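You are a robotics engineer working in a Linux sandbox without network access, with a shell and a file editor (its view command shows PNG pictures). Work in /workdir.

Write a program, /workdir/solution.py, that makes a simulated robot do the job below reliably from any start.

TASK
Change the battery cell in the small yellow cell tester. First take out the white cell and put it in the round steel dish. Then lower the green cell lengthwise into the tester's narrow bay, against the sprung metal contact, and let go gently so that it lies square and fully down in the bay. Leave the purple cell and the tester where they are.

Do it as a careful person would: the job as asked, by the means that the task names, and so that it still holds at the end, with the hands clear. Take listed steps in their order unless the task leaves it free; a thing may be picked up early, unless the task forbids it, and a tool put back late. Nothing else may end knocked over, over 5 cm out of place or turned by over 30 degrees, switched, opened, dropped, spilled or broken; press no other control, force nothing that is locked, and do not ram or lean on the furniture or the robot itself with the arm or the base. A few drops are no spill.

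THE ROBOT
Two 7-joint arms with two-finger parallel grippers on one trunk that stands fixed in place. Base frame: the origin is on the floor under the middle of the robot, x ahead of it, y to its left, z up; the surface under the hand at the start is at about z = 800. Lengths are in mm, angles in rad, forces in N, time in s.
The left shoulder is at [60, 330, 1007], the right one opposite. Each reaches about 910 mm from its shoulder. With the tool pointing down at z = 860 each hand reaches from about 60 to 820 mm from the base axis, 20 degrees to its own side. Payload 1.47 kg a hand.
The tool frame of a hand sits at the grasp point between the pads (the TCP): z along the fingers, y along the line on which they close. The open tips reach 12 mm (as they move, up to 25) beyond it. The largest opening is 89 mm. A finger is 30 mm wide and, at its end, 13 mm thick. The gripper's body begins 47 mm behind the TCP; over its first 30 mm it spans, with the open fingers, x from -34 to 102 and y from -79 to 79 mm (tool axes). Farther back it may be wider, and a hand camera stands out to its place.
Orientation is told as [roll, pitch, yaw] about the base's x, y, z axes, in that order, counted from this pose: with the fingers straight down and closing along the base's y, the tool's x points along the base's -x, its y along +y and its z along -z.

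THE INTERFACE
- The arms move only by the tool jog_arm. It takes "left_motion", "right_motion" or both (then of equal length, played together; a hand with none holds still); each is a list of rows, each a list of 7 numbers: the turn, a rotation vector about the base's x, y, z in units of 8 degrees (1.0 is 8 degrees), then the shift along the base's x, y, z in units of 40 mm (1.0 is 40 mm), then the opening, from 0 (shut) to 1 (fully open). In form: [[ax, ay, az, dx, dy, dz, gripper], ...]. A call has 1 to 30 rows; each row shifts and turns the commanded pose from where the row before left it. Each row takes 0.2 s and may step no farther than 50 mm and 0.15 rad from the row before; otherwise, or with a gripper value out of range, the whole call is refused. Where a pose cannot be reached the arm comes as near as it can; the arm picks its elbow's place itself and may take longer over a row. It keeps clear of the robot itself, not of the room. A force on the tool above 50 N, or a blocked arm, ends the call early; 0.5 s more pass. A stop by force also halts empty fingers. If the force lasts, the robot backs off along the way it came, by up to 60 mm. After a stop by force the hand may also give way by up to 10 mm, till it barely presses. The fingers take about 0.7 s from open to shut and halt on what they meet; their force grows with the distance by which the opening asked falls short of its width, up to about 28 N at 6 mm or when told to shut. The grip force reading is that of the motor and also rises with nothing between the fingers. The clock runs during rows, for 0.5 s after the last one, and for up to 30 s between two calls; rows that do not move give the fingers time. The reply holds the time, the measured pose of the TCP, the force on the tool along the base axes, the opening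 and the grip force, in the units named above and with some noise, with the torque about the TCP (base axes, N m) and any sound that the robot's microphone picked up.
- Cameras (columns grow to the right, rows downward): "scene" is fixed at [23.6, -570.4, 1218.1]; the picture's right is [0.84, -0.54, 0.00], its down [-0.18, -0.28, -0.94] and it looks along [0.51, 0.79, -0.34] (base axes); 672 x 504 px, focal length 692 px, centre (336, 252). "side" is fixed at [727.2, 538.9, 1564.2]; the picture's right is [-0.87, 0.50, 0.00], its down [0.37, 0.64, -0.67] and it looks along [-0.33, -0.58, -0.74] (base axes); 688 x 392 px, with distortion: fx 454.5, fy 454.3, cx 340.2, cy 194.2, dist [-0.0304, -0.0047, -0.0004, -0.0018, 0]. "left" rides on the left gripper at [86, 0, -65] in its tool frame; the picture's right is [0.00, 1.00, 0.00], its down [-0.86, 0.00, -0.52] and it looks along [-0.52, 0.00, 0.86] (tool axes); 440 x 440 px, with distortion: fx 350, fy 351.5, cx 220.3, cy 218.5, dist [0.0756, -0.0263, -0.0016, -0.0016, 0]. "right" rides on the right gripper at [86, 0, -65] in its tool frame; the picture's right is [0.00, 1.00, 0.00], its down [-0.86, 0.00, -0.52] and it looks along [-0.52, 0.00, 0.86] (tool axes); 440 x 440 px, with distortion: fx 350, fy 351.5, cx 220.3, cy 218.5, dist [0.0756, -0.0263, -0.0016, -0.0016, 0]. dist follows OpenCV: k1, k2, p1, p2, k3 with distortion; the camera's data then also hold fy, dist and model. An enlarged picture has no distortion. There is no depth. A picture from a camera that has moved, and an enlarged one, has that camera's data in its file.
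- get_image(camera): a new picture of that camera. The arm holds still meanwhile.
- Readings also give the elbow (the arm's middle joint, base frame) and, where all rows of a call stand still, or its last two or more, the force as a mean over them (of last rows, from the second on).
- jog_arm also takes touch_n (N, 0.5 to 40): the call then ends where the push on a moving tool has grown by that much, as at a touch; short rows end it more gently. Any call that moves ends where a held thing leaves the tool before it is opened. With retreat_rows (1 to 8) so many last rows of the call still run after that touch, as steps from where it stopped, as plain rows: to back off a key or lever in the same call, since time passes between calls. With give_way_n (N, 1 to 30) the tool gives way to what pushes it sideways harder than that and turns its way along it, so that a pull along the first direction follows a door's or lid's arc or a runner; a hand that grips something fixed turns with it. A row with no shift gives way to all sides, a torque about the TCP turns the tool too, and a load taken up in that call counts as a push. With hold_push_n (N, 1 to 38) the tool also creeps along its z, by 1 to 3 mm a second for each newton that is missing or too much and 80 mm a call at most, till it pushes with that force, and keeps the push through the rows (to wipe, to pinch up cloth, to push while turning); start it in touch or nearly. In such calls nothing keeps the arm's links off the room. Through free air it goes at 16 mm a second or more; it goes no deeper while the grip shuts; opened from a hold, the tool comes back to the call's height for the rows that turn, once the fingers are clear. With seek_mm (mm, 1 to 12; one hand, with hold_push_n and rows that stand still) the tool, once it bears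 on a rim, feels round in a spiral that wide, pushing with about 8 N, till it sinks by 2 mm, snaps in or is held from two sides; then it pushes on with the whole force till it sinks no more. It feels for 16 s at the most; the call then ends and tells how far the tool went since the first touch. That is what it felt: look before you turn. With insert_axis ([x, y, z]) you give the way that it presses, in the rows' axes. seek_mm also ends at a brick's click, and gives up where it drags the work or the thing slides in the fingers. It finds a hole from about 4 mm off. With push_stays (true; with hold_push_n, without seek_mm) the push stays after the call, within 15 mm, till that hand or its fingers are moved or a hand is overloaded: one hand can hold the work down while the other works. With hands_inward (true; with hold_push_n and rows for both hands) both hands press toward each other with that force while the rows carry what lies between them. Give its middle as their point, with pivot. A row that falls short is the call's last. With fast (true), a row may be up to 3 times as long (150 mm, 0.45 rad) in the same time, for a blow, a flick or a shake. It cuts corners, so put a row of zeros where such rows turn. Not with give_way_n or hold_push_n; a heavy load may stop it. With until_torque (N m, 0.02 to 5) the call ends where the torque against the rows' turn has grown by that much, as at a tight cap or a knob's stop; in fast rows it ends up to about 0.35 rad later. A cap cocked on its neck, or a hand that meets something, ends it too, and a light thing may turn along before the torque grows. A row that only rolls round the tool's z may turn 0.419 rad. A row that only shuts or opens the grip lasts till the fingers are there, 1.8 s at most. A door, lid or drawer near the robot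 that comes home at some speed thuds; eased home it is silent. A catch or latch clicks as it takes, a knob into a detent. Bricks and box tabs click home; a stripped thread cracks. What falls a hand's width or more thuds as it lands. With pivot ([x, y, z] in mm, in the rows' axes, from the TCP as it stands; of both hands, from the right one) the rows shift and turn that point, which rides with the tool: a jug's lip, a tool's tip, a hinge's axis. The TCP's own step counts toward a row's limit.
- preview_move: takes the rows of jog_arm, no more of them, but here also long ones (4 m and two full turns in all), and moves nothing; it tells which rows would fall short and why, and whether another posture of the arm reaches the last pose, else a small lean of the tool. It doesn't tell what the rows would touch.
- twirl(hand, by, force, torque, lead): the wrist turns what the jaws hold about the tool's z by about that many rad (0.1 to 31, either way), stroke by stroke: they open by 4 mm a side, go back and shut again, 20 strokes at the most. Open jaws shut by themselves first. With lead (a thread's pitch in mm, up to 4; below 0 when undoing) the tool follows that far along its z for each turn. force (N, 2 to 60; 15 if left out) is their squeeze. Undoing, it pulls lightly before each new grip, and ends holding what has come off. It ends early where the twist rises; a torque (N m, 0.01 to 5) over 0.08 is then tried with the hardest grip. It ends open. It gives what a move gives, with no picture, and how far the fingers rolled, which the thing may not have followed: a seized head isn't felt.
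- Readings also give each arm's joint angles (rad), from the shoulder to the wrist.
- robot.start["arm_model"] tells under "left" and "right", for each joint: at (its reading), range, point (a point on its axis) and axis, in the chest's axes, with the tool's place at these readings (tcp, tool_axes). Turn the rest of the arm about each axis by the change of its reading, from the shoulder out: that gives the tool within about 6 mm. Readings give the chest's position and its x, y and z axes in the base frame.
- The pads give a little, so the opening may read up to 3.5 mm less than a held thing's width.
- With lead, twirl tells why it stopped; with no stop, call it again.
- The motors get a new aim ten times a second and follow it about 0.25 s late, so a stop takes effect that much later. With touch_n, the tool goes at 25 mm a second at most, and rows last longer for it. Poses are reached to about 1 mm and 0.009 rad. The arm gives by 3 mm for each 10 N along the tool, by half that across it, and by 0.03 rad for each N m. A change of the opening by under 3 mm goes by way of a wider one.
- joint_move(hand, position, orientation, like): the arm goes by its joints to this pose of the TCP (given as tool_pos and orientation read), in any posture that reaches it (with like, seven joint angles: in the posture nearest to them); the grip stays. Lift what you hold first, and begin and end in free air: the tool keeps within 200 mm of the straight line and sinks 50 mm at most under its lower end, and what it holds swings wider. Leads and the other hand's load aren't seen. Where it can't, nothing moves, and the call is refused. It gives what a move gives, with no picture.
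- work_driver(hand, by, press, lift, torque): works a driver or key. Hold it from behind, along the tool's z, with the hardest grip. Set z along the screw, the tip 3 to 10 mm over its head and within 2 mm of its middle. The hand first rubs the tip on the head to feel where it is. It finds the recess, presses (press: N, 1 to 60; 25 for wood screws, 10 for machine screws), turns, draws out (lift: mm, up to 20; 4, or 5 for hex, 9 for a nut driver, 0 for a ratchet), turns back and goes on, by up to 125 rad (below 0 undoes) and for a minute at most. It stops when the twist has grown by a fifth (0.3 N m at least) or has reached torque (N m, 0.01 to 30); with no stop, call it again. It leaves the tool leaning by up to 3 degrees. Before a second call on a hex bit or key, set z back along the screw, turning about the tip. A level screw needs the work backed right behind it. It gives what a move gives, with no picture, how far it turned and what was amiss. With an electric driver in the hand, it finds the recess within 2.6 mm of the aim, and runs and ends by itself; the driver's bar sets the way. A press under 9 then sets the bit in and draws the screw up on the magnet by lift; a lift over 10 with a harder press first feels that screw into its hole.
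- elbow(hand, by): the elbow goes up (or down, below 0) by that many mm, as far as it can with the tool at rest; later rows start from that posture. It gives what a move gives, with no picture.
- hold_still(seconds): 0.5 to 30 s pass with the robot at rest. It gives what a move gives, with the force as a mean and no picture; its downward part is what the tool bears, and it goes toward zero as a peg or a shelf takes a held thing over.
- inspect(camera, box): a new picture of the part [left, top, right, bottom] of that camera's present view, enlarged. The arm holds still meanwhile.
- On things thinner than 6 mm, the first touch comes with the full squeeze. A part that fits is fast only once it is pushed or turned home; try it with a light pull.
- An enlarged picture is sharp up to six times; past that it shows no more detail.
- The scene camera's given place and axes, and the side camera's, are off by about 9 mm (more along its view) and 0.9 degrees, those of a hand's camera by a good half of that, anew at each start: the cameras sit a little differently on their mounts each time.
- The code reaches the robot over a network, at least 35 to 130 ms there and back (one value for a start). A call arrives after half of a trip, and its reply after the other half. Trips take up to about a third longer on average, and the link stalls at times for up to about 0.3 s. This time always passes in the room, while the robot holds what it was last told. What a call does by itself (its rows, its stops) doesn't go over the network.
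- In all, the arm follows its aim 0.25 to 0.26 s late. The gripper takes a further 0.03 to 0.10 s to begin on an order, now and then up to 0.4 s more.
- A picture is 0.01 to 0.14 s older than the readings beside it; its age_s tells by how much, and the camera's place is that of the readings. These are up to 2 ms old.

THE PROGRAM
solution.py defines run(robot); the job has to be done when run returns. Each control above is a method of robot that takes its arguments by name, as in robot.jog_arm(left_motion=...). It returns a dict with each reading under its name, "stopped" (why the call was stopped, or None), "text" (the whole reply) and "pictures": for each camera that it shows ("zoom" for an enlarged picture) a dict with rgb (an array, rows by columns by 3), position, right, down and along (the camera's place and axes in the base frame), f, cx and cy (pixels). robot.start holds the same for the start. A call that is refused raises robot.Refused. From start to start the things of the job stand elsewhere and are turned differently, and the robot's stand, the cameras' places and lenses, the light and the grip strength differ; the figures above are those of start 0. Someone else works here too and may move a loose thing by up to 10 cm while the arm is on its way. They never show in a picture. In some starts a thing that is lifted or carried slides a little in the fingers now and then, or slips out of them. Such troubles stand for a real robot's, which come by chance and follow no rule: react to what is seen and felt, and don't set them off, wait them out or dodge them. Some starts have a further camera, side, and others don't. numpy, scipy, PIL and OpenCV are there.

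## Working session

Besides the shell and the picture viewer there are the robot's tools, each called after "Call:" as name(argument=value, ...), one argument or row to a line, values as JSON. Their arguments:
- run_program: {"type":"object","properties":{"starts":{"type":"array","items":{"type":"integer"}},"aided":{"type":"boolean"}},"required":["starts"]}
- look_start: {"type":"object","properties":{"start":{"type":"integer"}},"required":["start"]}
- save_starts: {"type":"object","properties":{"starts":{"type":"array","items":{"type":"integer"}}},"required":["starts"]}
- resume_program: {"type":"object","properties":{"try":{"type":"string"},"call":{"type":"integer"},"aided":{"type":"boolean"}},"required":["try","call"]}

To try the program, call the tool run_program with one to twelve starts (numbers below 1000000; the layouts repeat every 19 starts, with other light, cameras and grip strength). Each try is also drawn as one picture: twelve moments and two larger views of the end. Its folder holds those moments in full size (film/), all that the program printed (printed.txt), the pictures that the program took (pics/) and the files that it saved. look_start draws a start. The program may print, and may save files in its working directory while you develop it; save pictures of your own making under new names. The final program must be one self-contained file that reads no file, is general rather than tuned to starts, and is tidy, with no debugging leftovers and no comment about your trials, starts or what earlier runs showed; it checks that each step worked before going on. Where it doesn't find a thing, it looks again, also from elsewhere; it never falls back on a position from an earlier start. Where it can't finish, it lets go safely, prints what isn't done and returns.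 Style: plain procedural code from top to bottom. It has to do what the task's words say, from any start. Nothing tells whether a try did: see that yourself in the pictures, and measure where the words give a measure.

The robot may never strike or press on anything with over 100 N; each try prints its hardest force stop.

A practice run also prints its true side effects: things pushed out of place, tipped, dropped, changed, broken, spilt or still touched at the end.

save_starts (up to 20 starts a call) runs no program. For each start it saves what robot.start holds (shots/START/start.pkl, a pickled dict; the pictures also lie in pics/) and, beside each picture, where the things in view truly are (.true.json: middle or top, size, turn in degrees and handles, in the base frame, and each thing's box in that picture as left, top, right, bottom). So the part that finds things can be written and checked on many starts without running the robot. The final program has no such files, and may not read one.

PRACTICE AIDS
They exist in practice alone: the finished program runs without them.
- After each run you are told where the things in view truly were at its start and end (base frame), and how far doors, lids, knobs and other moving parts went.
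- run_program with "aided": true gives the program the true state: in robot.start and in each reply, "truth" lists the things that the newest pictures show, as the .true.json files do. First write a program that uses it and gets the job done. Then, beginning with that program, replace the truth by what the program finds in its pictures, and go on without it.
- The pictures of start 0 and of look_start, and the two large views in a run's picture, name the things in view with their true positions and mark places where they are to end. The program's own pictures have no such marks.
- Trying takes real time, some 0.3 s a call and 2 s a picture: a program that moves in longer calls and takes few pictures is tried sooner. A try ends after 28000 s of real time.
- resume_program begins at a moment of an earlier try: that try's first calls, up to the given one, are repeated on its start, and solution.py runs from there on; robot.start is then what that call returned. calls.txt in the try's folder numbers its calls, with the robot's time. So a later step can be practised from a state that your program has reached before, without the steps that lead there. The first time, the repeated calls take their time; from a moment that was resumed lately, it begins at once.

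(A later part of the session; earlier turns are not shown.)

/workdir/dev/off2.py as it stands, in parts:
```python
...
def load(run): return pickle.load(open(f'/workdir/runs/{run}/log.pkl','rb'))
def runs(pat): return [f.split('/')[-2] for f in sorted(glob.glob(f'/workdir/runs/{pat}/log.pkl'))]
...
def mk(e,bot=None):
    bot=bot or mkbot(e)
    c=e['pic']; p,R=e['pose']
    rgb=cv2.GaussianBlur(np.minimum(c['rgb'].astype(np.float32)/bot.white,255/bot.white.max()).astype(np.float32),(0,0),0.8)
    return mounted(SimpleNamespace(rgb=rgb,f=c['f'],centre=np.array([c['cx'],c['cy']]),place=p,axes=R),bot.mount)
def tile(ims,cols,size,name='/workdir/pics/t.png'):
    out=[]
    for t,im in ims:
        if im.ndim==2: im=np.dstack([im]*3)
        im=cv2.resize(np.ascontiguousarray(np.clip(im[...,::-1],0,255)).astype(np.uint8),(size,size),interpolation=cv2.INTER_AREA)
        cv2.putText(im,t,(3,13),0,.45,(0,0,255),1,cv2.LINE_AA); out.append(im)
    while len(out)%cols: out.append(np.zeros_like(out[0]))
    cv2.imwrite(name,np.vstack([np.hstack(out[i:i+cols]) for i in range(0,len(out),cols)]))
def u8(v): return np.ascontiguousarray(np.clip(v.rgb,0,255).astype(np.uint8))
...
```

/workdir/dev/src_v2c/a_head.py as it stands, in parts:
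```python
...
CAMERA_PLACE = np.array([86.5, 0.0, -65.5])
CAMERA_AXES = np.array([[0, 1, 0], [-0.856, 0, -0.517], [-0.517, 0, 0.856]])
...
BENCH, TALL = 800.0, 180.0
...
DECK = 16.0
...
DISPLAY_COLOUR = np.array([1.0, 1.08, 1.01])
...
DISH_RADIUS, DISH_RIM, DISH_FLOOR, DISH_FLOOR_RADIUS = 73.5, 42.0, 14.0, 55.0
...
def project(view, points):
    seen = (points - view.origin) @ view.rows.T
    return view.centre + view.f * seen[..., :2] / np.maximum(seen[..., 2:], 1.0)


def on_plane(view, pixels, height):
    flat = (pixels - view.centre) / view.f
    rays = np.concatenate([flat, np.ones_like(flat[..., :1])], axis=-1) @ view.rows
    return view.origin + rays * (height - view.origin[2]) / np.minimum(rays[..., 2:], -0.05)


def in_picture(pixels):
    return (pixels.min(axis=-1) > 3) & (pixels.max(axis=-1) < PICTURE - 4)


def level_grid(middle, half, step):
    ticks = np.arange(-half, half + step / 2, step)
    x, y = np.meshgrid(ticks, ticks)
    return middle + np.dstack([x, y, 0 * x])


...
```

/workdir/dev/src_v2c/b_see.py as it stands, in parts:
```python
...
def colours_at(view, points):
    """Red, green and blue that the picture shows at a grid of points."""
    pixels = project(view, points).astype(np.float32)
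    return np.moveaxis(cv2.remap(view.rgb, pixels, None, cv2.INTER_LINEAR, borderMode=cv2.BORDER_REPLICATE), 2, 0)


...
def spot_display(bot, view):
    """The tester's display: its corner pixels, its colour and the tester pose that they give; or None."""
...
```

View /workdir/pics/t.png

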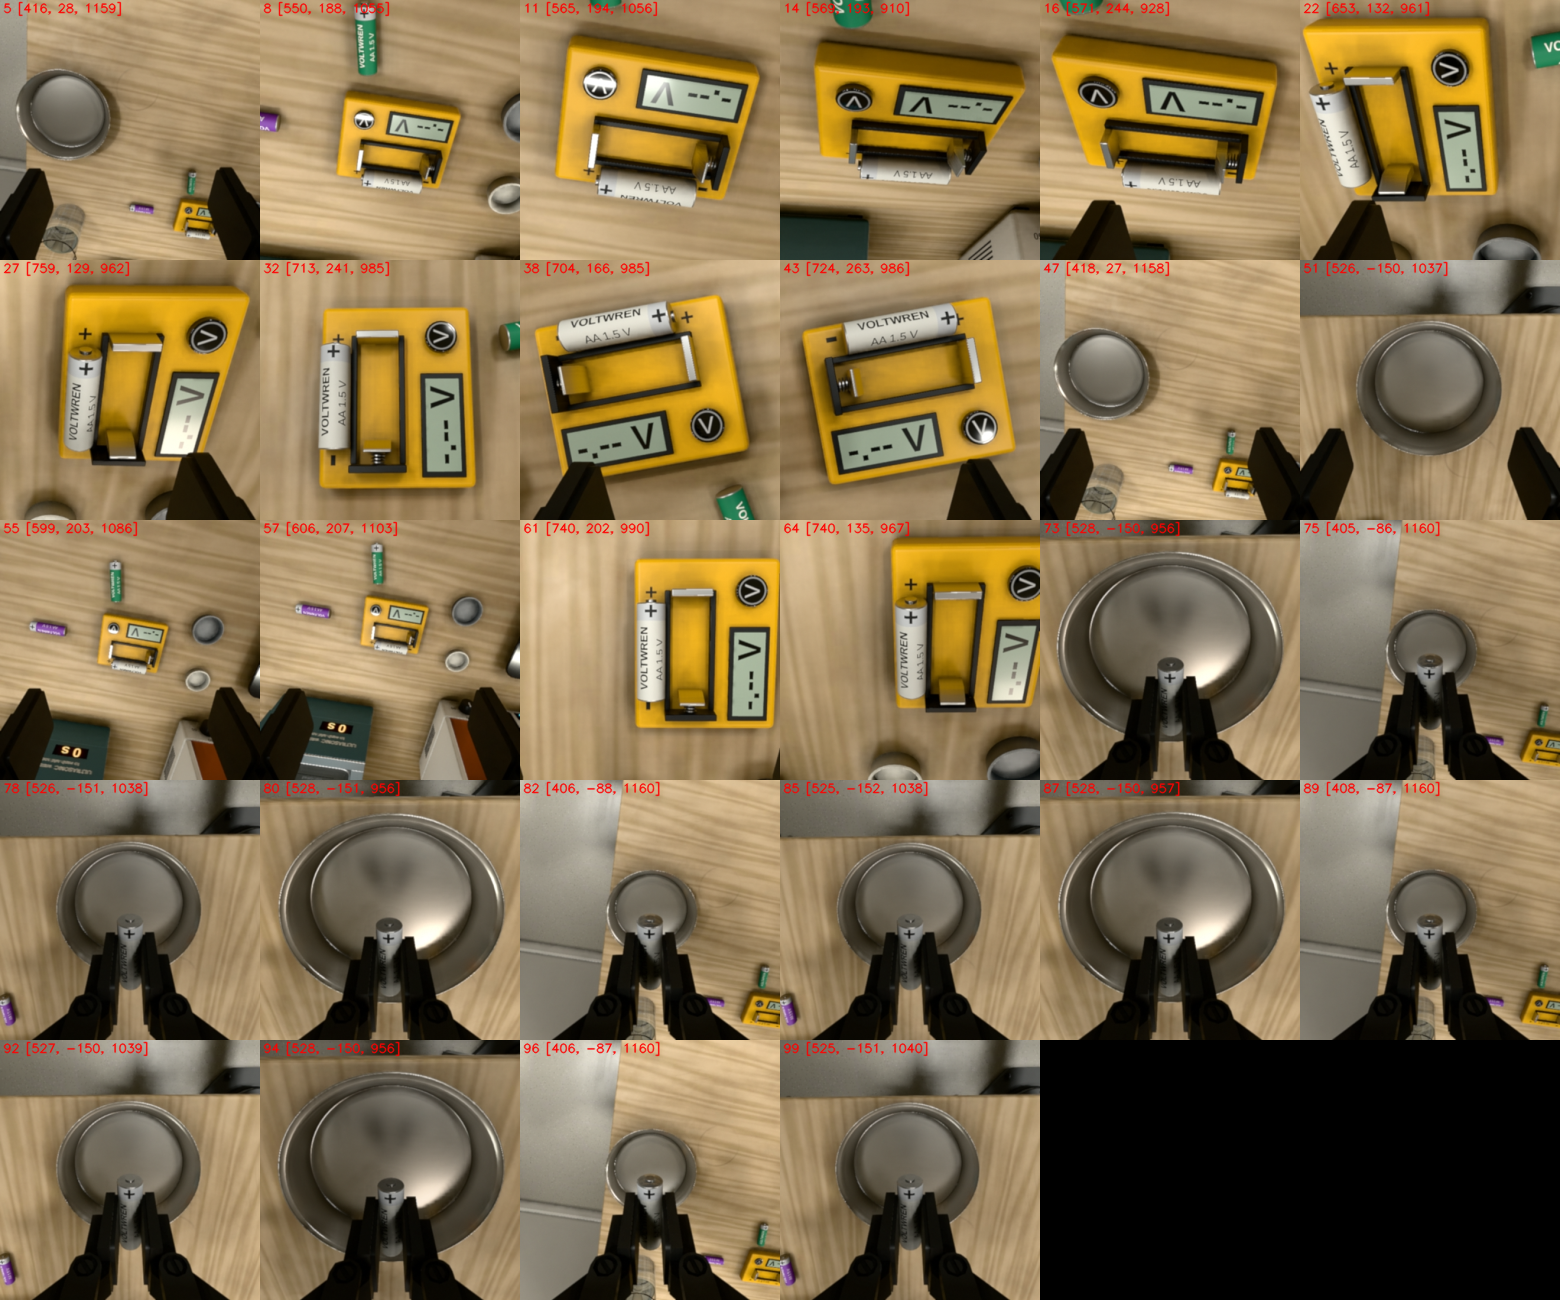

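```bash
cd /workdir && cat dev/off2.py; cat runs/032_start139/pics/073_zoom.json; ls runs | tr '\n' ' '
```

```text
import pickle,glob,sys,time
for _p in ('a_head','b_see','c_move','d_task'): exec(open(f'/workdir/src/{_p}.py').read())
np.set_printoptions(precision=2,suppress=True,linewidth=220)
NAMES = dict(green='green battery cell', white='white battery cell')
def load(run): return pickle.load(open(f'/workdir/runs/{run}/log.pkl','rb'))
def runs(pat): return [f.split('/')[-2] for f in sorted(glob.glob(f'/workdir/runs/{pat}/log.pkl'))]
def mkbot(e):
    b=SimpleNamespace(**e['bot']); b.bench=float(b.bench); b.failed_grasps=[]; return b
def mk(e,bot=None):
    bot=bot or mkbot(e)
    c=e['pic']; p,R=e['pose']
    rgb=cv2.GaussianBlur(np.minimum(c['rgb'].astype(np.float32)/bot.white,255/bot.white.max()).astype(np.float32),(0,0),0.8)
    return mounted(SimpleNamespace(rgb=rgb,f=c['f'],centre=np.array([c['cx'],c['cy']]),place=p,axes=R),bot.mount)
def tile(ims,cols,size,name='/workdir/pics/t.png'):
    out=[]
    for t,im in ims:
        if im.ndim==2: im=np.dstack([im]*3)
        im=cv2.resize(np.ascontiguousarray(np.clip(im[...,::-1],0,255)).astype(np.uint8),(size,size),interpolation=cv2.INTER_AREA)
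        cv2.putText(im,t,(3,13),0,.45,(0,0,255),1,cv2.LINE_AA); out.append(im)
    while len(out)%cols: out.append(np.zeros_like(out[0]))
    cv2.imwrite(name,np.vstack([np.hstack(out[i:i+cols]) for i in range(0,len(out),cols)]))
def u8(v): return np.ascontiguousarray(np.clip(v.rgb,0,255).astype(np.uint8))
def dots(im,v,P,col=(255,0,255)):
    for p in project(v,P): cv2.circle(im,tuple(np.round(p*16).astype(int)),16,col,-1,cv2.LINE_AA,4)
    return im
def draw(v,kind,c,im=None):
    im=u8(v) if im is None else im
    if c is not None:
      for _,a,b in kind.parts:
        for p in cell_outline(v,c.middle,c.axis,a,b)[0]: cv2.circle(im,tuple(np.round(p*16).astype(int)),16,(255,0,255),-1,cv2.LINE_AA,4)
    return im
{"position": [527.7, -149.9, 956.4], "right": [-1.0, 0.0017, 0.0032], "down": [0.003, 0.8572, 0.5149], "along": [-0.0019, 0.5149, -0.8572], "f": 368.3, "cx": 220.6, "cy": 223.7, "age_s": 0.028}002_start0 003_start0 004_start0 005_start0 006_start0 007_start0 008_start1 008_start2 008_start3 008_start4 008_start5 008_start6 009_start6 010_start10 010_start11 010_start6 010_start7 010_start8 010_start9 011_start10 012_start0 012_start16 012_start7 013_start0 013_start12 013_start13 013_start14 013_start16 013_start7 014_start0 014_start13 014_start14 014_start16 014_start7 015_start0 015_start16 015_start6 016_start20 016_start21 016_start22 016_start23 016_start24 016_start27 016_start28 016_start29 017_start21 017_start22 017_start28 018_start21 018_start22 018_start28 019_start0 019_start20 020_start6 021_start31 021_start32 021_start33 021_start34 021_start35 022_start114 022_start115 022_start116 022_start117 022_start118 022_start119 022_start120 022_start121 022_start122 022_start123 023_start0 024_start0 024_start1 024_start9 025_start0 025_start1 025_start9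 026_start0 026_start1 026_start9 027_start0 027_start1 027_start3 028_start114 028_start116 028_start36 028_start37 028_start38 028_start39 028_start40 028_start9 029_start28 029_start36 029_start9 030_start2 030_start4 030_start5 030_start6 031_start124 031_start125 031_start126 031_start127 031_start128 031_start129 031_start130 031_start131 031_start132 031_start133 032_start134 032_start135 032_start136 032_start137 032_start138 032_start139 032_start140 032_start141 032_start142 
```

```bash
cd /workdir && cat > dev/off3.py <<'E'
"""Offline views from unaided runs."""
exec(open('/workdir/dev/off2.py').read())
import json,os
def uruns(pat): return [d.split('/')[-1] for d in sorted(glob.glob(f'/workdir/runs/{pat}'))]
def upics(run):
    out=[]
    for f in sorted(glob.glob(f'/workdir/runs/{run}/pics/*_zoom.png'),key=lambda f:int(f.split('/')[-1].split('_')[0])):
        j=json.load(open(f[:-3]+'json')); rows=np.array([j['right'],j['down'],j['along']])
        R=Rotation.from_matrix((np.linalg.inv(CAMERA_AXES)@rows).T).as_matrix()
        out.append(dict(n=int(f.split('/')[-1].split('_')[0]),pic=dict(rgb=cv2.imread(f)[...,::-1],f=j['f'],cx=j['cx'],cy=j['cy']),pose=(np.array(j['position'])-R@CAMERA_PLACE,R)))
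    return out
def ubot(P):
    bot=SimpleNamespace(mount=np.zeros(6),white=np.ones(3),bench=BENCH,tester=None,dish=None,failed_grasps=[])
    ds=[d for d in (spot_display(bot,mk(e,bot)) for e in P[2:10]) if d]
    ov=mk(P[0],bot)
    fit=least_squares(corner_misses,np.r_[bot.mount,ds[-1].tester],args=(ds,),x_scale='jac')
    bot.mount,bot.tester,bot.bench=fit.x[:6],fit.x[6:],fit.x[8]-DECK
    bot.white=np.median([d.colour/d.colour[0] for d in ds],axis=0)/DISPLAY_COLOUR
    c=ov.rgb.reshape(-1,3)/bot.white+1; bot.bench_tint=np.median(c[:,1:]/c[:,:1],axis=0)
    bot.nd=len(ds); bot.rms=np.sqrt(np.mean(fit.fun**2))
    return bot
E
cat > dev/t20.py <<'E'
exec(open('/workdir/dev/off3.py').read())
def scores(bot, view):
    middle = on_plane(view, view.centre, bot.bench + DISH_RIM)
    grid = level_grid(middle, int(0.9 * np.linalg.norm(view.origin - middle)), 1.0)
    red, _, blue = colours_at(view, grid) + 1
    raw=blue / red - bot.bench_tint[1]
    grey = np.clip((raw - 0.07) / 0.05, -1, 1)
    grey *= in_picture(project(view, grid)) & (red > 45)
    radius = np.linalg.norm(level_grid(np.zeros(3), 85, 1.0), axis=2) - DISH_RADIUS
    inside, rim, outside = (
        cv2.filter2D(grey, -1, zone / zone.sum(), borderType=cv2.BORDER_CONSTANT)
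        for zone in (radius < 0, np.abs(radius + 4) < 4, np.abs(radius - 6) < 4))
    best = np.unravel_index(np.argmax(inside + rim - 2 * outside), grey.shape)
    return grid[best][:2],np.array([inside[best],rim[best],outside[best]]),grey,raw
ims=[]
for run in uruns('03[12]*')+uruns('022*'):
    P=upics(run); bot=ubot(P)
    d,_,_,_=scores(bot,mk(P[11],bot))
    s=f'{run} nd {bot.nd} rms {bot.rms:.2f} tint {bot.bench_tint} white {bot.white}'
    print(s)
    for e in P[10:]:
        v=mk(e,bot); mid=on_plane(v,v.centre,bot.bench+DISH_FLOOR)
        if np.hypot(*(project(v,np.r_[d,bot.bench+14])-220))>120 and e is not P[10]: continue
        p,sc,g,raw=scores(bot,v)
        if np.linalg.norm(p-d)>12 and v.origin[2]<1000 and v.f>600: continue
        print('    ',e['n'],int(v.origin[2]),(p-d).round(),sc)
        if '139' in run and e['n'] in(51,73,78,75): ims+= [(str(e['n']),u8(v)),('grey',(g+1)*127),('raw',raw*800+60)]
tile(ims,6,260)
E
python dev/t20.py 2>&1 | head -170
```

```text
031_start124 nd 7 rms 0.20 tint [0.86 0.69] white [1.   0.98 0.92]
     47 1165 [ 1. -0.] [ 0.96  0.96 -0.92]
     51 1045 [0. 0.] [ 0.76  0.89 -0.94]
     75 962 [1. 0.] [ 0.52  0.62 -0.83]
     83 1018 [ 1. -0.] [ 0.9   0.94 -0.87]
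     87 1100 [ 1. -0.] [ 0.96  0.93 -0.88]
031_start125 nd 8 rms 0.33 tint [0.84 0.67] white [1.   0.99 0.95]
     47 1162 [ 1. -0.] [ 0.12  0.26 -0.18]
     54 1162 [-3. -1.] [ 1.    1.   -0.57]
     58 1040 [-3. -0.] [ 0.81  0.9  -0.76]
     81 956 [-3.  1.] [ 0.65  0.7  -0.7 ]
     89 1013 [-4.  0.] [ 0.94  0.96 -0.69]
031_start126 nd 8 rms 0.18 tint [0.85 0.68] white [1.   1.04 1.05]
     47 1156 [0. 3.] [ 0.28  0.3  -0.3 ]
     54 1157 [-2. -2.] [ 0.99  1.   -0.59]
     58 1034 [-2. -1.] [ 0.85  0.96 -0.94]
     84 953 [-3. -2.] [ 0.72  0.76 -0.67]
     92 1007 [-2. -1.] [ 0.97  0.99 -0.79]
031_start127 nd 8 rms 0.38 tint [0.86 0.7 ] white [1.   1.01 0.96]
     47 1160 [-0.  0.] [ 0.97  0.93 -0.54]
     51 1038 [0. 0.] [ 0.79  0.9  -0.97]
     73 955 [-0.  0.] [ 0.56  0.65 -0.78]
     81 1010 [-0.  1.] [ 0.94  0.94 -0.73]
031_start128 nd 8 rms 0.25 tint [0.85 0.68] white [1.   1.04 0.98]
     48 1162 [ 1. -1.] [ 0.93  0.9  -0.94]
     52 1041 [0. 0.] [ 0.76  0.83 -0.92]
     76 958 [ 0. -0.] [ 0.56  0.68 -0.84]
     84 1015 [ 1. -1.] [ 0.9   0.94 -0.93]
     88 1097 [1. 0.] [ 0.95  0.98 -0.86]
031_start129 nd 8 rms 0.16 tint [0.85 0.69] white [1.   1.   0.95]
     46 1162 [-0.  0.] [ 0.91  0.9  -0.68]
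     50 1041 [0. 0.] [ 0.66  0.74 -0.99]
     73 962 [1. 1.] [ 0.44  0.46 -0.82]
     81 1014 [-0.  0.] [ 0.88  0.92 -0.97]
031_start130 nd 8 rms 0.44 tint [0.85 0.68] white [1.   1.05 1.04]
     47 1157 [-2.  1.] [ 0.65  0.57 -0.57]
     51 1037 [0. 0.] [ 0.85  0.95 -0.97]
     78 952 [ 0. -0.] [ 0.61  0.71 -0.75]
     86 1007 [-0.  0.] [ 0.95  0.96 -0.97]
031_start131 nd 8 rms 0.22 tint [0.86 0.71] white [1.   0.95 0.9 ]
     48 1166 [-1.  0.] [ 0.98  0.99 -0.93]
     52 1045 [0. 0.] [ 0.83  0.92 -0.98]
     80 1019 [-0. -1.] [ 0.93  0.92 -0.98]
     85 1019 [-0.  0.] [ 0.92  0.93 -0.96]
     106 963 [-0. -1.] [ 0.63  0.73 -0.81]
     114 1018 [-0. -1.] [ 0.95  0.96 -0.96]
031_start132 nd 8 rms 0.47 tint [0.86 0.7 ] white [1.   1.01 0.99]
     47 1156 [ 0. -1.] [ 0.73  0.62 -0.58]
     51 1036 [0. 0.] [ 0.97  0.99 -0.92]
     73 954 [-1.  0.] [ 0.79  0.84 -0.7 ]
     81 1008 [-0. -1.] [ 0.99  0.99 -0.9 ]
031_start133 nd 8 rms 0.28 tint [0.85 0.68] white [1.   1.04 1.  ]
     47 1170 [1. 1.] [ 0.53  0.51 -0.38]
     51 1049 [0. 0.] [ 0.82  0.87 -0.85]
     75 966 [-1. -0.] [ 0.65  0.64 -0.76]
     83 1023 [-1.  0.] [ 0.95  0.96 -0.73]
032_start134 nd 8 rms 0.27 tint [0.85 0.69] white [1.   1.08 1.05]
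     47 1159 [-1.  1.] [ 0.99  0.99 -0.58]
     51 1039 [0. 0.] [ 0.86  0.91 -0.99]
     77 957 [1. 0.] [ 0.64  0.7  -0.78]
     85 1011 [0. 1.] [ 0.96  0.95 -0.84]
032_start135 nd 8 rms 0.37 tint [0.86 0.71] white [1.   1.01 0.98]
     47 1158 [0. 0.] [ 0.96  0.87 -0.74]
     51 1036 [0. 0.] [ 0.78  0.89 -0.96]
     80 953 [ 1. -0.] [ 0.6   0.67 -0.76]
     88 1009 [ 0. -1.] [ 0.93  0.95 -0.87]
032_start136 nd 8 rms 0.29 tint [0.86 0.69] white [1.   1.01 0.97]
     48 1150 [-1.  1.] [ 0.88  0.75 -0.69]
     52 1029 [0. 0.] [ 0.77  0.85 -0.99]
     74 948 [-1.  1.] [ 0.55  0.63 -0.71]
     82 1002 [-1. -0.] [ 0.93  0.93 -0.98]
032_start137 nd 8 rms 0.47 tint [0.86 0.71] white [1.   1.   0.97]
     47 1153 [-1.  1.] [ 0.81  0.68 -0.45]
     51 1031 [0. 0.] [ 0.9   0.98 -0.78]
     82 951 [-0.  0.] [ 0.71  0.77 -0.59]
     90 1003 [-1.  1.] [ 0.98  0.98 -0.6 ]
032_start138 nd 8 rms 0.26 tint [0.85 0.68] white [1.   1.02 0.98]
     47 1153 [ 0. -0.] [ 0.31  0.39 -0.32]
     54 1153 [-3. -1.] [ 0.99  0.99 -0.83]
     58 1032 [-3. -1.] [ 0.72  0.85 -0.9 ]
     81 948 [-3.  1.] [ 0.54  0.66 -0.73]
     89 1004 [-2. -0.] [ 0.92  0.93 -0.89]
032_start139 nd 8 rms 0.32 tint [0.85 0.69] white [1.   1.   0.93]
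     47 1164 [-0.  0.] [ 0.94  0.94 -0.48]
     51 1044 [0. 0.] [ 0.53  0.64 -0.98]
     73 962 [ 1. -1.] [ 0.34  0.37 -0.85]
     75 1166 [-0. -0.] [ 0.73  0.62 -0.47]
     78 1045 [ 1. -1.] [ 0.53  0.49 -0.73]
     80 962 [ 0. -0.] [ 0.35  0.39 -0.85]
     82 1166 [-1. -1.] [ 0.74  0.64 -0.46]
     85 1045 [ 1. -1.] [ 0.52  0.51 -0.73]
     87 963 [0. 0.] [ 0.35  0.37 -0.87]
     89 1167 [-1. -1.] [ 0.73  0.62 -0.46]
     92 1045 [ 0. -2.] [ 0.53  0.51 -0.73]
     94 962 [ 1. -0.] [ 0.33  0.36 -0.85]
     96 1166 [-1. -0.] [ 0.75  0.68 -0.46]
     99 1046 [ 0. -1.] [ 0.51  0.48 -0.74]
032_start140 nd 8 rms 0.31 tint [0.85 0.69] white [1.   1.01 0.98]
     47 1161 [0. 1.] [ 0.84  0.69 -0.62]
     51 1041 [0. 0.] [ 0.68  0.77 -0.99]
     82 960 [1. 1.] [ 0.47  0.51 -0.86]
     90 1013 [-0.  1.] [ 0.91  0.91 -0.86]
032_start141 nd 8 rms 0.38 tint [0.85 0.67] white [1.   1.07 1.04]
     47 1151 [1. 0.] [ 0.66  0.58 -0.53]
     51 1029 [0. 0.] [ 0.83  0.88 -0.98]
     73 946 [-0.  1.] [ 0.62  0.66 -0.61]
     81 1001 [-1.  0.] [ 0.93  0.95 -0.95]
032_start142 nd 8 rms 0.28 tint [0.86 0.69] white [1.   1.07 1.05]
     46 1159 [ 1. -1.] [ 0.99  0.95 -0.76]
     50 1037 [0. 0.] [ 0.9   0.97 -0.98]
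     79 955 [-1.  0.] [ 0.75  0.82 -0.75]
     87 1009 [-1.  0.] [ 0.98  0.98 -0.97]
022_start114 nd 8 rms 0.36 tint [0.86 0.7 ] white [1.   1.03 1.03]
     44 1157 [ 2. -0.] [ 0.48  0.49 -0.39]
     46 1035 [0. 0.] [ 0.78  0.9  -0.85]
     71 1009 [0. 0.] [ 0.94  0.93 -0.77]
     76 1008 [-0.  0.] [ 0.9   0.93 -0.82]
     179 1008 [1. 0.] [ 0.94  0.96 -0.76]
022_start115 nd 8 rms 0.40 tint [0.86 0.7 ] white [1.   1.03 1.01]
     44 1150 [-0.  0.] [ 0.99  0.99 -0.59]
     46 1028 [0. 0.] [ 0.89  0.95 -0.99]
     68 947 [0. 1.] [ 0.7   0.76 -0.66]
     77 999 [0. 0.] [ 0.97  0.96 -0.83]
022_start116 nd 7 rms 0.18 tint [0.85 0.68] white [1.   1.03 0.98]
     45 1162 [ 1. -0.] [ 0.92  0.84 -0.73]
     47 1041 [0. 0.] [ 0.74  0.83 -0.99]
     73 1013 [ 0. -0.] [ 0.87  0.83 -0.95]
     78 1013 [-0. -1.] [ 0.84  0.91 -0.93]
     133 959 [-0.  0.] [ 0.63  0.68 -0.79]
     141 1013 [-0.  0.] [ 0.89  0.89 -0.95]
022_start117 nd 8 rms 0.27 tint [0.85 0.67] white [1.   0.98 0.9 ]
     44 1144 [-1.  1.] [ 0.81  0.69 -0.65]
     46 1022 [0. 0.] [ 0.47  0.45 -0.98]
     68 942 [-0.  1.] [ 0.33  0.38 -0.58]
     70 1146 [-1. -1.] [ 0.75  0.61 -0.7 ]
     73 1024 [-0. -1.] [ 0.54  0.44 -0.77]
     75 942 [ 1. -0.] [ 0.34  0.41 -0.59]
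     78 1145 [-1.  0.] [ 0.74  0.59 -0.7 ]
     80 1024 [ 1. -1.] [ 0.53  0.44 -0.75]
     83 941 [-1.  0.] [ 0.35  0.38 -0.58]
     91 996 [ 0. -0.] [ 0.78  0.82 -0.96]
022_start118 nd 8 rms 0.43 tint [0.85 0.69] white [1.   1.03 1.01]
     44 1158 [-0.  1.] [ 0.77  0.65 -0.5 ]
     46 1036 [0. 0.] [ 0.78  0.85 -0.91]
     69 955 [ 1. -0.] [ 0.59  0.65 -0.76]
     78 1009 [1. 0.] [ 0.94  0.94 -0.63]
022_start119 nd 8 rms 0.37 tint [0.85 0.69] white [1.   1.07 1.06]
     44 1156 [ 1. -1.] [ 0.33  0.4  -0.32]
     51 1155 [-3. -2.] [ 1.    0.99 -0.85]
     54 1035 [-3. -1.] [ 0.91  0.99 -0.91]
     76 951 [-3.  0.] [ 0.77  0.83 -0.77]
     85 1008 [-3. -1.] [ 0.98  1.   -0.92]
022_start120 nd 8 rms 0.33 tint [0.86 0.7 ] white [1.   1.   0.96]
     44 1163 [-1.  2.] [ 0.98  0.96 -0.5 ]
     46 1042 [0. 0.] [ 0.76  0.9  -0.98]
     67 959 [1. 1.] [ 0.59  0.69 -0.85]
     76 1015 [0. 1.] [ 0.95  0.94 -0.69]
022_start121 nd 8 rms 0.36 tint [0.86 0.7 ] white [1.   1.11 1.1 ]
     45 1159 [-1. -0.] [ 0.89  0.74 -0.67]
     47 1038 [0. 0.] [ 0.89  0.96 -0.99]
     68 955 [ 1. -0.] [ 0.7   0.78 -0.84]
     77 1012 [-0. -0.] [ 0.97  0.97 -0.88]
022_start122 nd 8 rms 0.28 tint [0.84 0.67] white [1.   1.05 1.04]
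     44 1162 [1. 0.] [ 0.73  0.61 -0.55]
     46 1040 [0. 0.] [ 0.89  0.96 -0.95]
     67 958 [ 0. -0.] [ 0.71  0.78 -0.82]
     76 1012 [ 0. -0.] [ 0.95  0.97 -0.95]
022_start123 nd 8 rms 0.32 tint [0.85 0.68] white [1.   1.03 1.02]
     44 1149 [1. 0.] [ 0.98  0.88 -0.72]
     46 1030 [0. 0.] [ 0.8   0.85 -0.98]
```

View /workdir/pics/t.png

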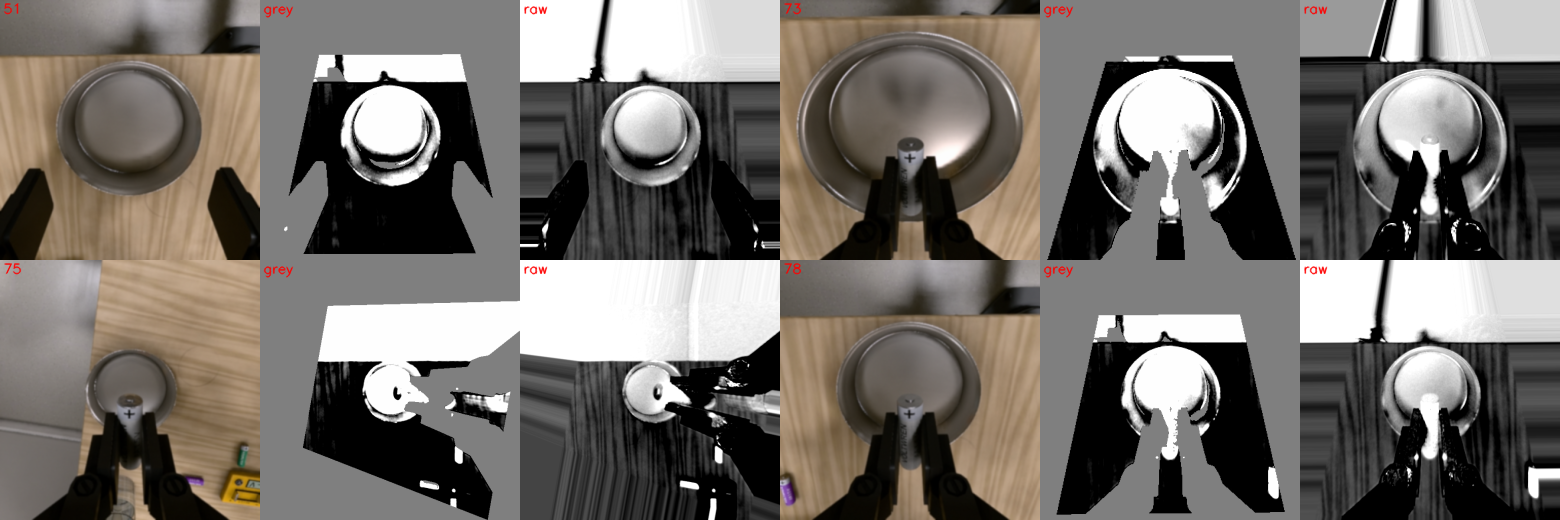

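```bash
cd /workdir && ls shots | tr '\n' ' '; cat > dev/t21.py <<'E'
# dish detector: true against false scores for several variants
exec(open('/workdir/dev/off3.py').read())
from multiprocessing import Pool
cv2.setNumThreads(1)
def scores(bot, view, off, wid):
    middle = on_plane(view, view.centre, bot.bench + DISH_RIM)
    grid = level_grid(middle, int(0.9 * np.linalg.norm(view.origin - middle)), 1.0)
    red, _, blue = colours_at(view, grid) + 1
    raw=blue / red - bot.bench_tint[1]
    grey = np.clip((raw - off) / wid, -1, 1)
    grey *= in_picture(project(view, grid)) & (red > 45)
    radius = np.linalg.norm(level_grid(np.zeros(3), 85, 1.0), axis=2) - DISH_RADIUS
    inside, rim, outside = (
        cv2.filter2D(grey, -1, zone / zone.sum(), borderType=cv2.BORDER_CONSTANT)
        for zone in (radius < 0, np.abs(radius + 4) < 4, np.abs(radius - 6) < 4))
    best = np.unravel_index(np.argmax(inside + rim - 2 * outside), grey.shape)
    return grid[best][:2],np.array([inside[best],rim[best],outside[best]])
V=[(0.07,0.05),(0.055,0.04),(0.045,0.035)]
def job(run):
    P=upics(run); bot=ubot(P); out=[]
    cand=[scores(bot,mk(e,bot),*V[0]) for e in P[10:14]]
    d=max(cand,key=lambda c:c[1]@[1,1,-2])[0]
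    for e in P:
        v=mk(e,bot)
        if v.f>700: continue
        out.append((run,e['n'],v.origin[2],np.hypot(*(project(v,np.r_[d,bot.bench+14])-220)),[(np.linalg.norm(p-d),*sc) for p,sc in (scores(bot,v,*x) for x in V)]))
    return out
if __name__=='__main__':
    R=sum(Pool(6).map(job,uruns('03[12]*')+uruns('022*')),[])
    pickle.dump(R,open('/tmp/dish.pkl','wb'))
    for k,x in enumerate(V):
        A=np.array([r[4][k] for r in R]); c=np.array([r[3] for r in R])
        T=A[(A[:,0]<12)&(c<120)]; F=A[A[:,0]>=12]
        print(x,'true',len(T),'missed',((A[:,0]>=12)&(c<120)).sum(),'err',T[:,0].max().round(1),'min in',np.sort(T[:,1:3].min(1))[:8],'max out',np.sort(T[:,3])[-5:],'contrast',np.sort(T[:,1:3].min(1)-T[:,3])[:5])
        o=np.argsort(-(F[:,1:3].min(1)-F[:,3]))[:6]
        print('   false',len(F),F[o].round(2).tolist())
E
nproc; time python dev/t21.py
```

```text
0 1 10 11 12 13 14 15 16 17 18 2 3 4 5 6 7 8 9 2
(0.07, 0.05) true 129 missed 0 err 2.0 min in [0.33 0.33 0.34 0.34 0.35 0.35 0.35 0.44] max out [-0.48 -0.47 -0.46 -0.46 -0.46] contrast [0.91 0.93 0.94 1.08 1.09]
   false 586 [[460.01, 0.67, 0.5, -0.11], [365.17, -0.29, -0.46, -0.94], [405.02, -0.09, -0.26, -0.72], [375.85, -0.26, -0.46, -0.9], [612.49, 0.84, 0.53, 0.09], [460.45, 0.57, 0.34, -0.09]]
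(0.055, 0.04) true 129 missed 0 err 1.8 min in [0.38 0.39 0.39 0.4  0.4  0.41 0.41 0.51] max out [-0.45 -0.45 -0.45 -0.45 -0.43] contrast [0.95 0.97 0.98 1.16 1.16]
   false 586 [[460.01, 0.67, 0.51, -0.11], [364.18, -0.19, -0.38, -0.89], [374.85, -0.11, -0.35, -0.84], [404.02, 0.09, -0.12, -0.59], [377.04, -0.21, -0.43, -0.89], [611.12, 0.85, 0.52, 0.09]]
(0.045, 0.035) true 129 missed 0 err 1.8 min in [0.42 0.42 0.43 0.43 0.44 0.45 0.46 0.54] max out [-0.44 -0.44 -0.43 -0.43 -0.35] contrast [0.97 0.99 1.   1.18 1.19]
   false 588 [[460.01, 0.67, 0.51, -0.11], [364.18, -0.1, -0.3, -0.83], [373.85, 0.02, -0.24, -0.76], [376.02, -0.11, -0.37, -0.85], [403.02, 0.25, 0.02, -0.45], [611.12, 0.85, 0.52, 0.09]]
real	0m58.727s
user	1m50.928s
sys	0m4.464s
```

Call:
save_starts(
  starts=[1000,1001,1002,1003,1004,1005,1006,1007,1008,1009,1010,1011,1012,1013,1014,1015,1016,1017,1018,1019],
)

```text
shots/1000: start.pkl, pics/000_scene.true.json, pics/000_right.true.json, pics/000_left.true.json, pics/000_side.true.json
shots/1001: start.pkl, pics/000_scene.true.json, pics/000_right.true.json, pics/000_left.true.json, pics/000_side.true.json
shots/1002: start.pkl, pics/000_scene.true.json, pics/000_right.true.json, pics/000_left.true.json, pics/000_side.true.json
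shots/1003: start.pkl, pics/000_scene.true.json, pics/000_right.true.json, pics/000_left.true.json, pics/000_side.true.json
shots/1004: start.pkl, pics/000_scene.true.json, pics/000_right.true.json, pics/000_left.true.json, pics/000_side.true.json
shots/1005: start.pkl, pics/000_scene.true.json, pics/000_right.true.json, pics/000_left.true.json, pics/000_side.true.json
shots/1006: start.pkl, pics/000_scene.true.json, pics/000_right.true.json, pics/000_left.true.json, pics/000_side.true.json
shots/1007: start.pkl, pics/000_scene.true.json, pics/000_right.true.json, pics/000_left.true.json, pics/000_side.true.json
shots/1008: start.pkl, pics/000_scene.true.json, pics/000_right.true.json, pics/000_left.true.json, pics/000_side.true.json
shots/1009: start.pkl, pics/000_scene.true.json, pics/000_right.true.json, pics/000_left.true.json, pics/000_side.true.json
shots/1010: start.pkl, pics/000_scene.true.json, pics/000_right.true.json, pics/000_left.true.json, pics/000_side.true.json
shots/1011: start.pkl, pics/000_scene.true.json, pics/000_right.true.json, pics/000_left.true.json, pics/000_side.true.json
shots/1012: start.pkl, pics/000_scene.true.json, pics/000_right.true.json, pics/000_left.true.json, pics/000_side.true.json
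shots/1013: start.pkl, pics/000_scene.true.json, pics/000_right.true.json, pics/000_left.true.json, pics/000_side.true.json
shots/1014: start.pkl, pics/000_scene.true.json, pics/000_right.true.json, pics/000_left.true.json, pics/000_side.true.json
shots/1015: start.pkl, pics/000_scene.true.json, pics/000_right.true.json, pics/000_left.true.json, pics/000_side.true.json
shots/1016: start.pkl, pics/000_scene.true.json, pics/000_right.true.json, pics/000_left.true.json, pics/000_side.true.json
shots/1017: start.pkl, pics/000_scene.true.json, pics/000_right.true.json, pics/000_left.true.json, pics/000_side.true.json
shots/1018: start.pkl, pics/000_scene.true.json, pics/000_right.true.json, pics/000_left.true.json, pics/000_side.true.json
shots/1019: start.pkl, pics/000_scene.true.json, pics/000_right.true.json, pics/000_left.true.json, pics/000_side.true.json
```

Call:
save_starts(
  starts=[1020,1021,1022,1023,1024,1025,1026,1027,1028,1029,1030,1031,1032,1033,1034,1035,1036,1037,1038,1039],
)

```text
shots/1020: start.pkl, pics/000_scene.true.json, pics/000_right.true.json, pics/000_left.true.json, pics/000_side.true.json
shots/1021: start.pkl, pics/000_scene.true.json, pics/000_right.true.json, pics/000_left.true.json, pics/000_side.true.json
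shots/1022: start.pkl, pics/000_scene.true.json, pics/000_right.true.json, pics/000_left.true.json, pics/000_side.true.json
shots/1023: start.pkl, pics/000_scene.true.json, pics/000_right.true.json, pics/000_left.true.json, pics/000_side.true.json
shots/1024: start.pkl, pics/000_scene.true.json, pics/000_right.true.json, pics/000_left.true.json, pics/000_side.true.json
shots/1025: start.pkl, pics/000_scene.true.json, pics/000_right.true.json, pics/000_left.true.json, pics/000_side.true.json
shots/1026: start.pkl, pics/000_scene.true.json, pics/000_right.true.json, pics/000_left.true.json, pics/000_side.true.json
shots/1027: start.pkl, pics/000_scene.true.json, pics/000_right.true.json, pics/000_left.true.json, pics/000_side.true.json
shots/1028: start.pkl, pics/000_scene.true.json, pics/000_right.true.json, pics/000_left.true.json, pics/000_side.true.json
shots/1029: start.pkl, pics/000_scene.true.json, pics/000_right.true.json, pics/000_left.true.json, pics/000_side.true.json
shots/1030: start.pkl, pics/000_scene.true.json, pics/000_right.true.json, pics/000_left.true.json, pics/000_side.true.json
shots/1031: start.pkl, pics/000_scene.true.json, pics/000_right.true.json, pics/000_left.true.json, pics/000_side.true.json
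shots/1032: start.pkl, pics/000_scene.true.json, pics/000_right.true.json, pics/000_left.true.json, pics/000_side.true.json
shots/1033: start.pkl, pics/000_scene.true.json, pics/000_right.true.json, pics/000_left.true.json, pics/000_side.true.json
shots/1034: start.pkl, pics/000_scene.true.json, pics/000_right.true.json, pics/000_left.true.json, pics/000_side.true.json
shots/1035: start.pkl, pics/000_scene.true.json, pics/000_right.true.json, pics/000_left.true.json, pics/000_side.true.json
shots/1036: start.pkl, pics/000_scene.true.json, pics/000_right.true.json, pics/000_left.true.json, pics/000_side.true.json
shots/1037: start.pkl, pics/000_scene.true.json, pics/000_right.true.json, pics/000_left.true.json, pics/000_side.true.json
shots/1038: start.pkl, pics/000_scene.true.json, pics/000_right.true.json, pics/000_left.true.json, pics/000_side.true.json
shots/1039: start.pkl, pics/000_scene.true.json, pics/000_right.true.json, pics/000_left.true.json, pics/000_side.true.json
```

Call:
save_starts(
  starts=[1040,1041,1042,1043,1044,1045,1046,1047,1048,1049,1050,1051,1052,1053,1054,1055,1056,1057,1058,1059],
)

```text
shots/1040: start.pkl, pics/000_scene.true.json, pics/000_right.true.json, pics/000_left.true.json, pics/000_side.true.json
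shots/1041: start.pkl, pics/000_scene.true.json, pics/000_right.true.json, pics/000_left.true.json, pics/000_side.true.json
shots/1042: start.pkl, pics/000_scene.true.json, pics/000_right.true.json, pics/000_left.true.json, pics/000_side.true.json
shots/1043: start.pkl, pics/000_scene.true.json, pics/000_right.true.json, pics/000_left.true.json, pics/000_side.true.json
shots/1044: start.pkl, pics/000_scene.true.json, pics/000_right.true.json, pics/000_left.true.json, pics/000_side.true.json
shots/1045: start.pkl, pics/000_scene.true.json, pics/000_right.true.json, pics/000_left.true.json, pics/000_side.true.json
shots/1046: start.pkl, pics/000_scene.true.json, pics/000_right.true.json, pics/000_left.true.json, pics/000_side.true.json
shots/1047: start.pkl, pics/000_scene.true.json, pics/000_right.true.json, pics/000_left.true.json, pics/000_side.true.json
shots/1048: start.pkl, pics/000_scene.true.json, pics/000_right.true.json, pics/000_left.true.json, pics/000_side.true.json
shots/1049: start.pkl, pics/000_scene.true.json, pics/000_right.true.json, pics/000_left.true.json, pics/000_side.true.json
shots/1050: start.pkl, pics/000_scene.true.json, pics/000_right.true.json, pics/000_left.true.json, pics/000_side.true.json
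shots/1051: start.pkl, pics/000_scene.true.json, pics/000_right.true.json, pics/000_left.true.json, pics/000_side.true.json
shots/1052: start.pkl, pics/000_scene.true.json, pics/000_right.true.json, pics/000_left.true.json, pics/000_side.true.json
shots/1053: start.pkl, pics/000_scene.true.json, pics/000_right.true.json, pics/000_left.true.json, pics/000_side.true.json
shots/1054: start.pkl, pics/000_scene.true.json, pics/000_right.true.json, pics/000_left.true.json, pics/000_side.true.json
shots/1055: start.pkl, pics/000_scene.true.json, pics/000_right.true.json, pics/000_left.true.json, pics/000_side.true.json
shots/1056: start.pkl, pics/000_scene.true.json, pics/000_right.true.json, pics/000_left.true.json, pics/000_side.true.json
shots/1057: start.pkl, pics/000_scene.true.json, pics/000_right.true.json, pics/000_left.true.json, pics/000_side.true.json
shots/1058: start.pkl, pics/000_scene.true.json, pics/000_right.true.json, pics/000_left.true.json, pics/000_side.true.json
shots/1059: start.pkl, pics/000_scene.true.json, pics/000_right.true.json, pics/000_left.true.json, pics/000_side.true.json
```

Call:
save_starts(
  starts=[1060,1061,1062,1063,1064,1065,1066,1067,1068,1069,1070,1071,1072,1073,1074,1075,1076,1077,1078,1079],
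)

```text
shots/1060: start.pkl, pics/000_scene.true.json, pics/000_right.true.json, pics/000_left.true.json, pics/000_side.true.json
shots/1061: start.pkl, pics/000_scene.true.json, pics/000_right.true.json, pics/000_left.true.json, pics/000_side.true.json
shots/1062: start.pkl, pics/000_scene.true.json, pics/000_right.true.json, pics/000_left.true.json, pics/000_side.true.json
shots/1063: start.pkl, pics/000_scene.true.json, pics/000_right.true.json, pics/000_left.true.json, pics/000_side.true.json
shots/1064: start.pkl, pics/000_scene.true.json, pics/000_right.true.json, pics/000_left.true.json, pics/000_side.true.json
shots/1065: start.pkl, pics/000_scene.true.json, pics/000_right.true.json, pics/000_left.true.json, pics/000_side.true.json
shots/1066: start.pkl, pics/000_scene.true.json, pics/000_right.true.json, pics/000_left.true.json, pics/000_side.true.json
shots/1067: start.pkl, pics/000_scene.true.json, pics/000_right.true.json, pics/000_left.true.json, pics/000_side.true.json
shots/1068: start.pkl, pics/000_scene.true.json, pics/000_right.true.json, pics/000_left.true.json, pics/000_side.true.json
shots/1069: start.pkl, pics/000_scene.true.json, pics/000_right.true.json, pics/000_left.true.json, pics/000_side.true.json
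shots/1070: start.pkl, pics/000_scene.true.json, pics/000_right.true.json, pics/000_left.true.json, pics/000_side.true.json
shots/1071: start.pkl, pics/000_scene.true.json, pics/000_right.true.json, pics/000_left.true.json, pics/000_side.true.json
shots/1072: start.pkl, pics/000_scene.true.json, pics/000_right.true.json, pics/000_left.true.json, pics/000_side.true.json
shots/1073: start.pkl, pics/000_scene.true.json, pics/000_right.true.json, pics/000_left.true.json, pics/000_side.true.json
shots/1074: start.pkl, pics/000_scene.true.json, pics/000_right.true.json, pics/000_left.true.json, pics/000_side.true.json
shots/1075: start.pkl, pics/000_scene.true.json, pics/000_right.true.json, pics/000_left.true.json, pics/000_side.true.json
shots/1076: start.pkl, pics/000_scene.true.json, pics/000_right.true.json, pics/000_left.true.json, pics/000_side.true.json
shots/1077: start.pkl, pics/000_scene.true.json, pics/000_right.true.json, pics/000_left.true.json, pics/000_side.true.json
shots/1078: start.pkl, pics/000_scene.true.json, pics/000_right.true.json, pics/000_left.true.json, pics/000_side.true.json
shots/1079: start.pkl, pics/000_scene.true.json, pics/000_right.true.json, pics/000_left.true.json, pics/000_side.true.json
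```

Call:
save_starts(
  starts=[1080,1081,1082,1083,1084,1085,1086,1087,1088,1089,1090,1091,1092,1093,1094,1095,1096,1097,1098,1099],
)

```text
shots/1080: start.pkl, pics/000_scene.true.json, pics/000_right.true.json, pics/000_left.true.json, pics/000_side.true.json
shots/1081: start.pkl, pics/000_scene.true.json, pics/000_right.true.json, pics/000_left.true.json, pics/000_side.true.json
shots/1082: start.pkl, pics/000_scene.true.json, pics/000_right.true.json, pics/000_left.true.json, pics/000_side.true.json
shots/1083: start.pkl, pics/000_scene.true.json, pics/000_right.true.json, pics/000_left.true.json, pics/000_side.true.json
shots/1084: start.pkl, pics/000_scene.true.json, pics/000_right.true.json, pics/000_left.true.json, pics/000_side.true.json
shots/1085: start.pkl, pics/000_scene.true.json, pics/000_right.true.json, pics/000_left.true.json, pics/000_side.true.json
shots/1086: start.pkl, pics/000_scene.true.json, pics/000_right.true.json, pics/000_left.true.json, pics/000_side.true.json
shots/1087: start.pkl, pics/000_scene.true.json, pics/000_right.true.json, pics/000_left.true.json, pics/000_side.true.json
shots/1088: start.pkl, pics/000_scene.true.json, pics/000_right.true.json, pics/000_left.true.json, pics/000_side.true.json
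shots/1089: start.pkl, pics/000_scene.true.json, pics/000_right.true.json, pics/000_left.true.json, pics/000_side.true.json
shots/1090: start.pkl, pics/000_scene.true.json, pics/000_right.true.json, pics/000_left.true.json, pics/000_side.true.json
shots/1091: start.pkl, pics/000_scene.true.json, pics/000_right.true.json, pics/000_left.true.json, pics/000_side.true.json
shots/1092: start.pkl, pics/000_scene.true.json, pics/000_right.true.json, pics/000_left.true.json, pics/000_side.true.json
shots/1093: start.pkl, pics/000_scene.true.json, pics/000_right.true.json, pics/000_left.true.json, pics/000_side.true.json
shots/1094: start.pkl, pics/000_scene.true.json, pics/000_right.true.json, pics/000_left.true.json, pics/000_side.true.json
shots/1095: start.pkl, pics/000_scene.true.json, pics/000_right.true.json, pics/000_left.true.json, pics/000_side.true.json
shots/1096: start.pkl, pics/000_scene.true.json, pics/000_right.true.json, pics/000_left.true.json, pics/000_side.true.json
shots/1097: start.pkl, pics/000_scene.true.json, pics/000_right.true.json, pics/000_left.true.json, pics/000_side.true.json
shots/1098: start.pkl, pics/000_scene.true.json, pics/000_right.true.json, pics/000_left.true.json, pics/000_side.true.json
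shots/1099: start.pkl, pics/000_scene.true.json, pics/000_right.true.json, pics/000_left.true.json, pics/000_side.true.json
```

Call:
save_starts(
  starts=[1100,1101,1102,1103,1104,1105,1106,1107,1108,1109,1110,1111,1112,1113,1114,1115,1116,1117,1118,1119],
)

```text
shots/1100: start.pkl, pics/000_scene.true.json, pics/000_right.true.json, pics/000_left.true.json, pics/000_side.true.json
shots/1101: start.pkl, pics/000_scene.true.json, pics/000_right.true.json, pics/000_left.true.json, pics/000_side.true.json
shots/1102: start.pkl, pics/000_scene.true.json, pics/000_right.true.json, pics/000_left.true.json, pics/000_side.true.json
shots/1103: start.pkl, pics/000_scene.true.json, pics/000_right.true.json, pics/000_left.true.json, pics/000_side.true.json
shots/1104: start.pkl, pics/000_scene.true.json, pics/000_right.true.json, pics/000_left.true.json, pics/000_side.true.json
shots/1105: start.pkl, pics/000_scene.true.json, pics/000_right.true.json, pics/000_left.true.json, pics/000_side.true.json
shots/1106: start.pkl, pics/000_scene.true.json, pics/000_right.true.json, pics/000_left.true.json, pics/000_side.true.json
shots/1107: start.pkl, pics/000_scene.true.json, pics/000_right.true.json, pics/000_left.true.json, pics/000_side.true.json
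shots/1108: start.pkl, pics/000_scene.true.json, pics/000_right.true.json, pics/000_left.true.json, pics/000_side.true.json
shots/1109: start.pkl, pics/000_scene.true.json, pics/000_right.true.json, pics/000_left.true.json, pics/000_side.true.json
shots/1110: start.pkl, pics/000_scene.true.json, pics/000_right.true.json, pics/000_left.true.json, pics/000_side.true.json
shots/1111: start.pkl, pics/000_scene.true.json, pics/000_right.true.json, pics/000_left.true.json, pics/000_side.true.json
shots/1112: start.pkl, pics/000_scene.true.json, pics/000_right.true.json, pics/000_left.true.json, pics/000_side.true.json
shots/1113: start.pkl, pics/000_scene.true.json, pics/000_right.true.json, pics/000_left.true.json, pics/000_side.true.json
shots/1114: start.pkl, pics/000_scene.true.json, pics/000_right.true.json, pics/000_left.true.json, pics/000_side.true.json
shots/1115: start.pkl, pics/000_scene.true.json, pics/000_right.true.json, pics/000_left.true.json, pics/000_side.true.json
shots/1116: start.pkl, pics/000_scene.true.json, pics/000_right.true.json, pics/000_left.true.json, pics/000_side.true.json
shots/1117: start.pkl, pics/000_scene.true.json, pics/000_right.true.json, pics/000_left.true.json, pics/000_side.true.json
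shots/1118: start.pkl, pics/000_scene.true.json, pics/000_right.true.json, pics/000_left.true.json, pics/000_side.true.json
shots/1119: start.pkl, pics/000_scene.true.json, pics/000_right.true.json, pics/000_left.true.json, pics/000_side.true.json
```

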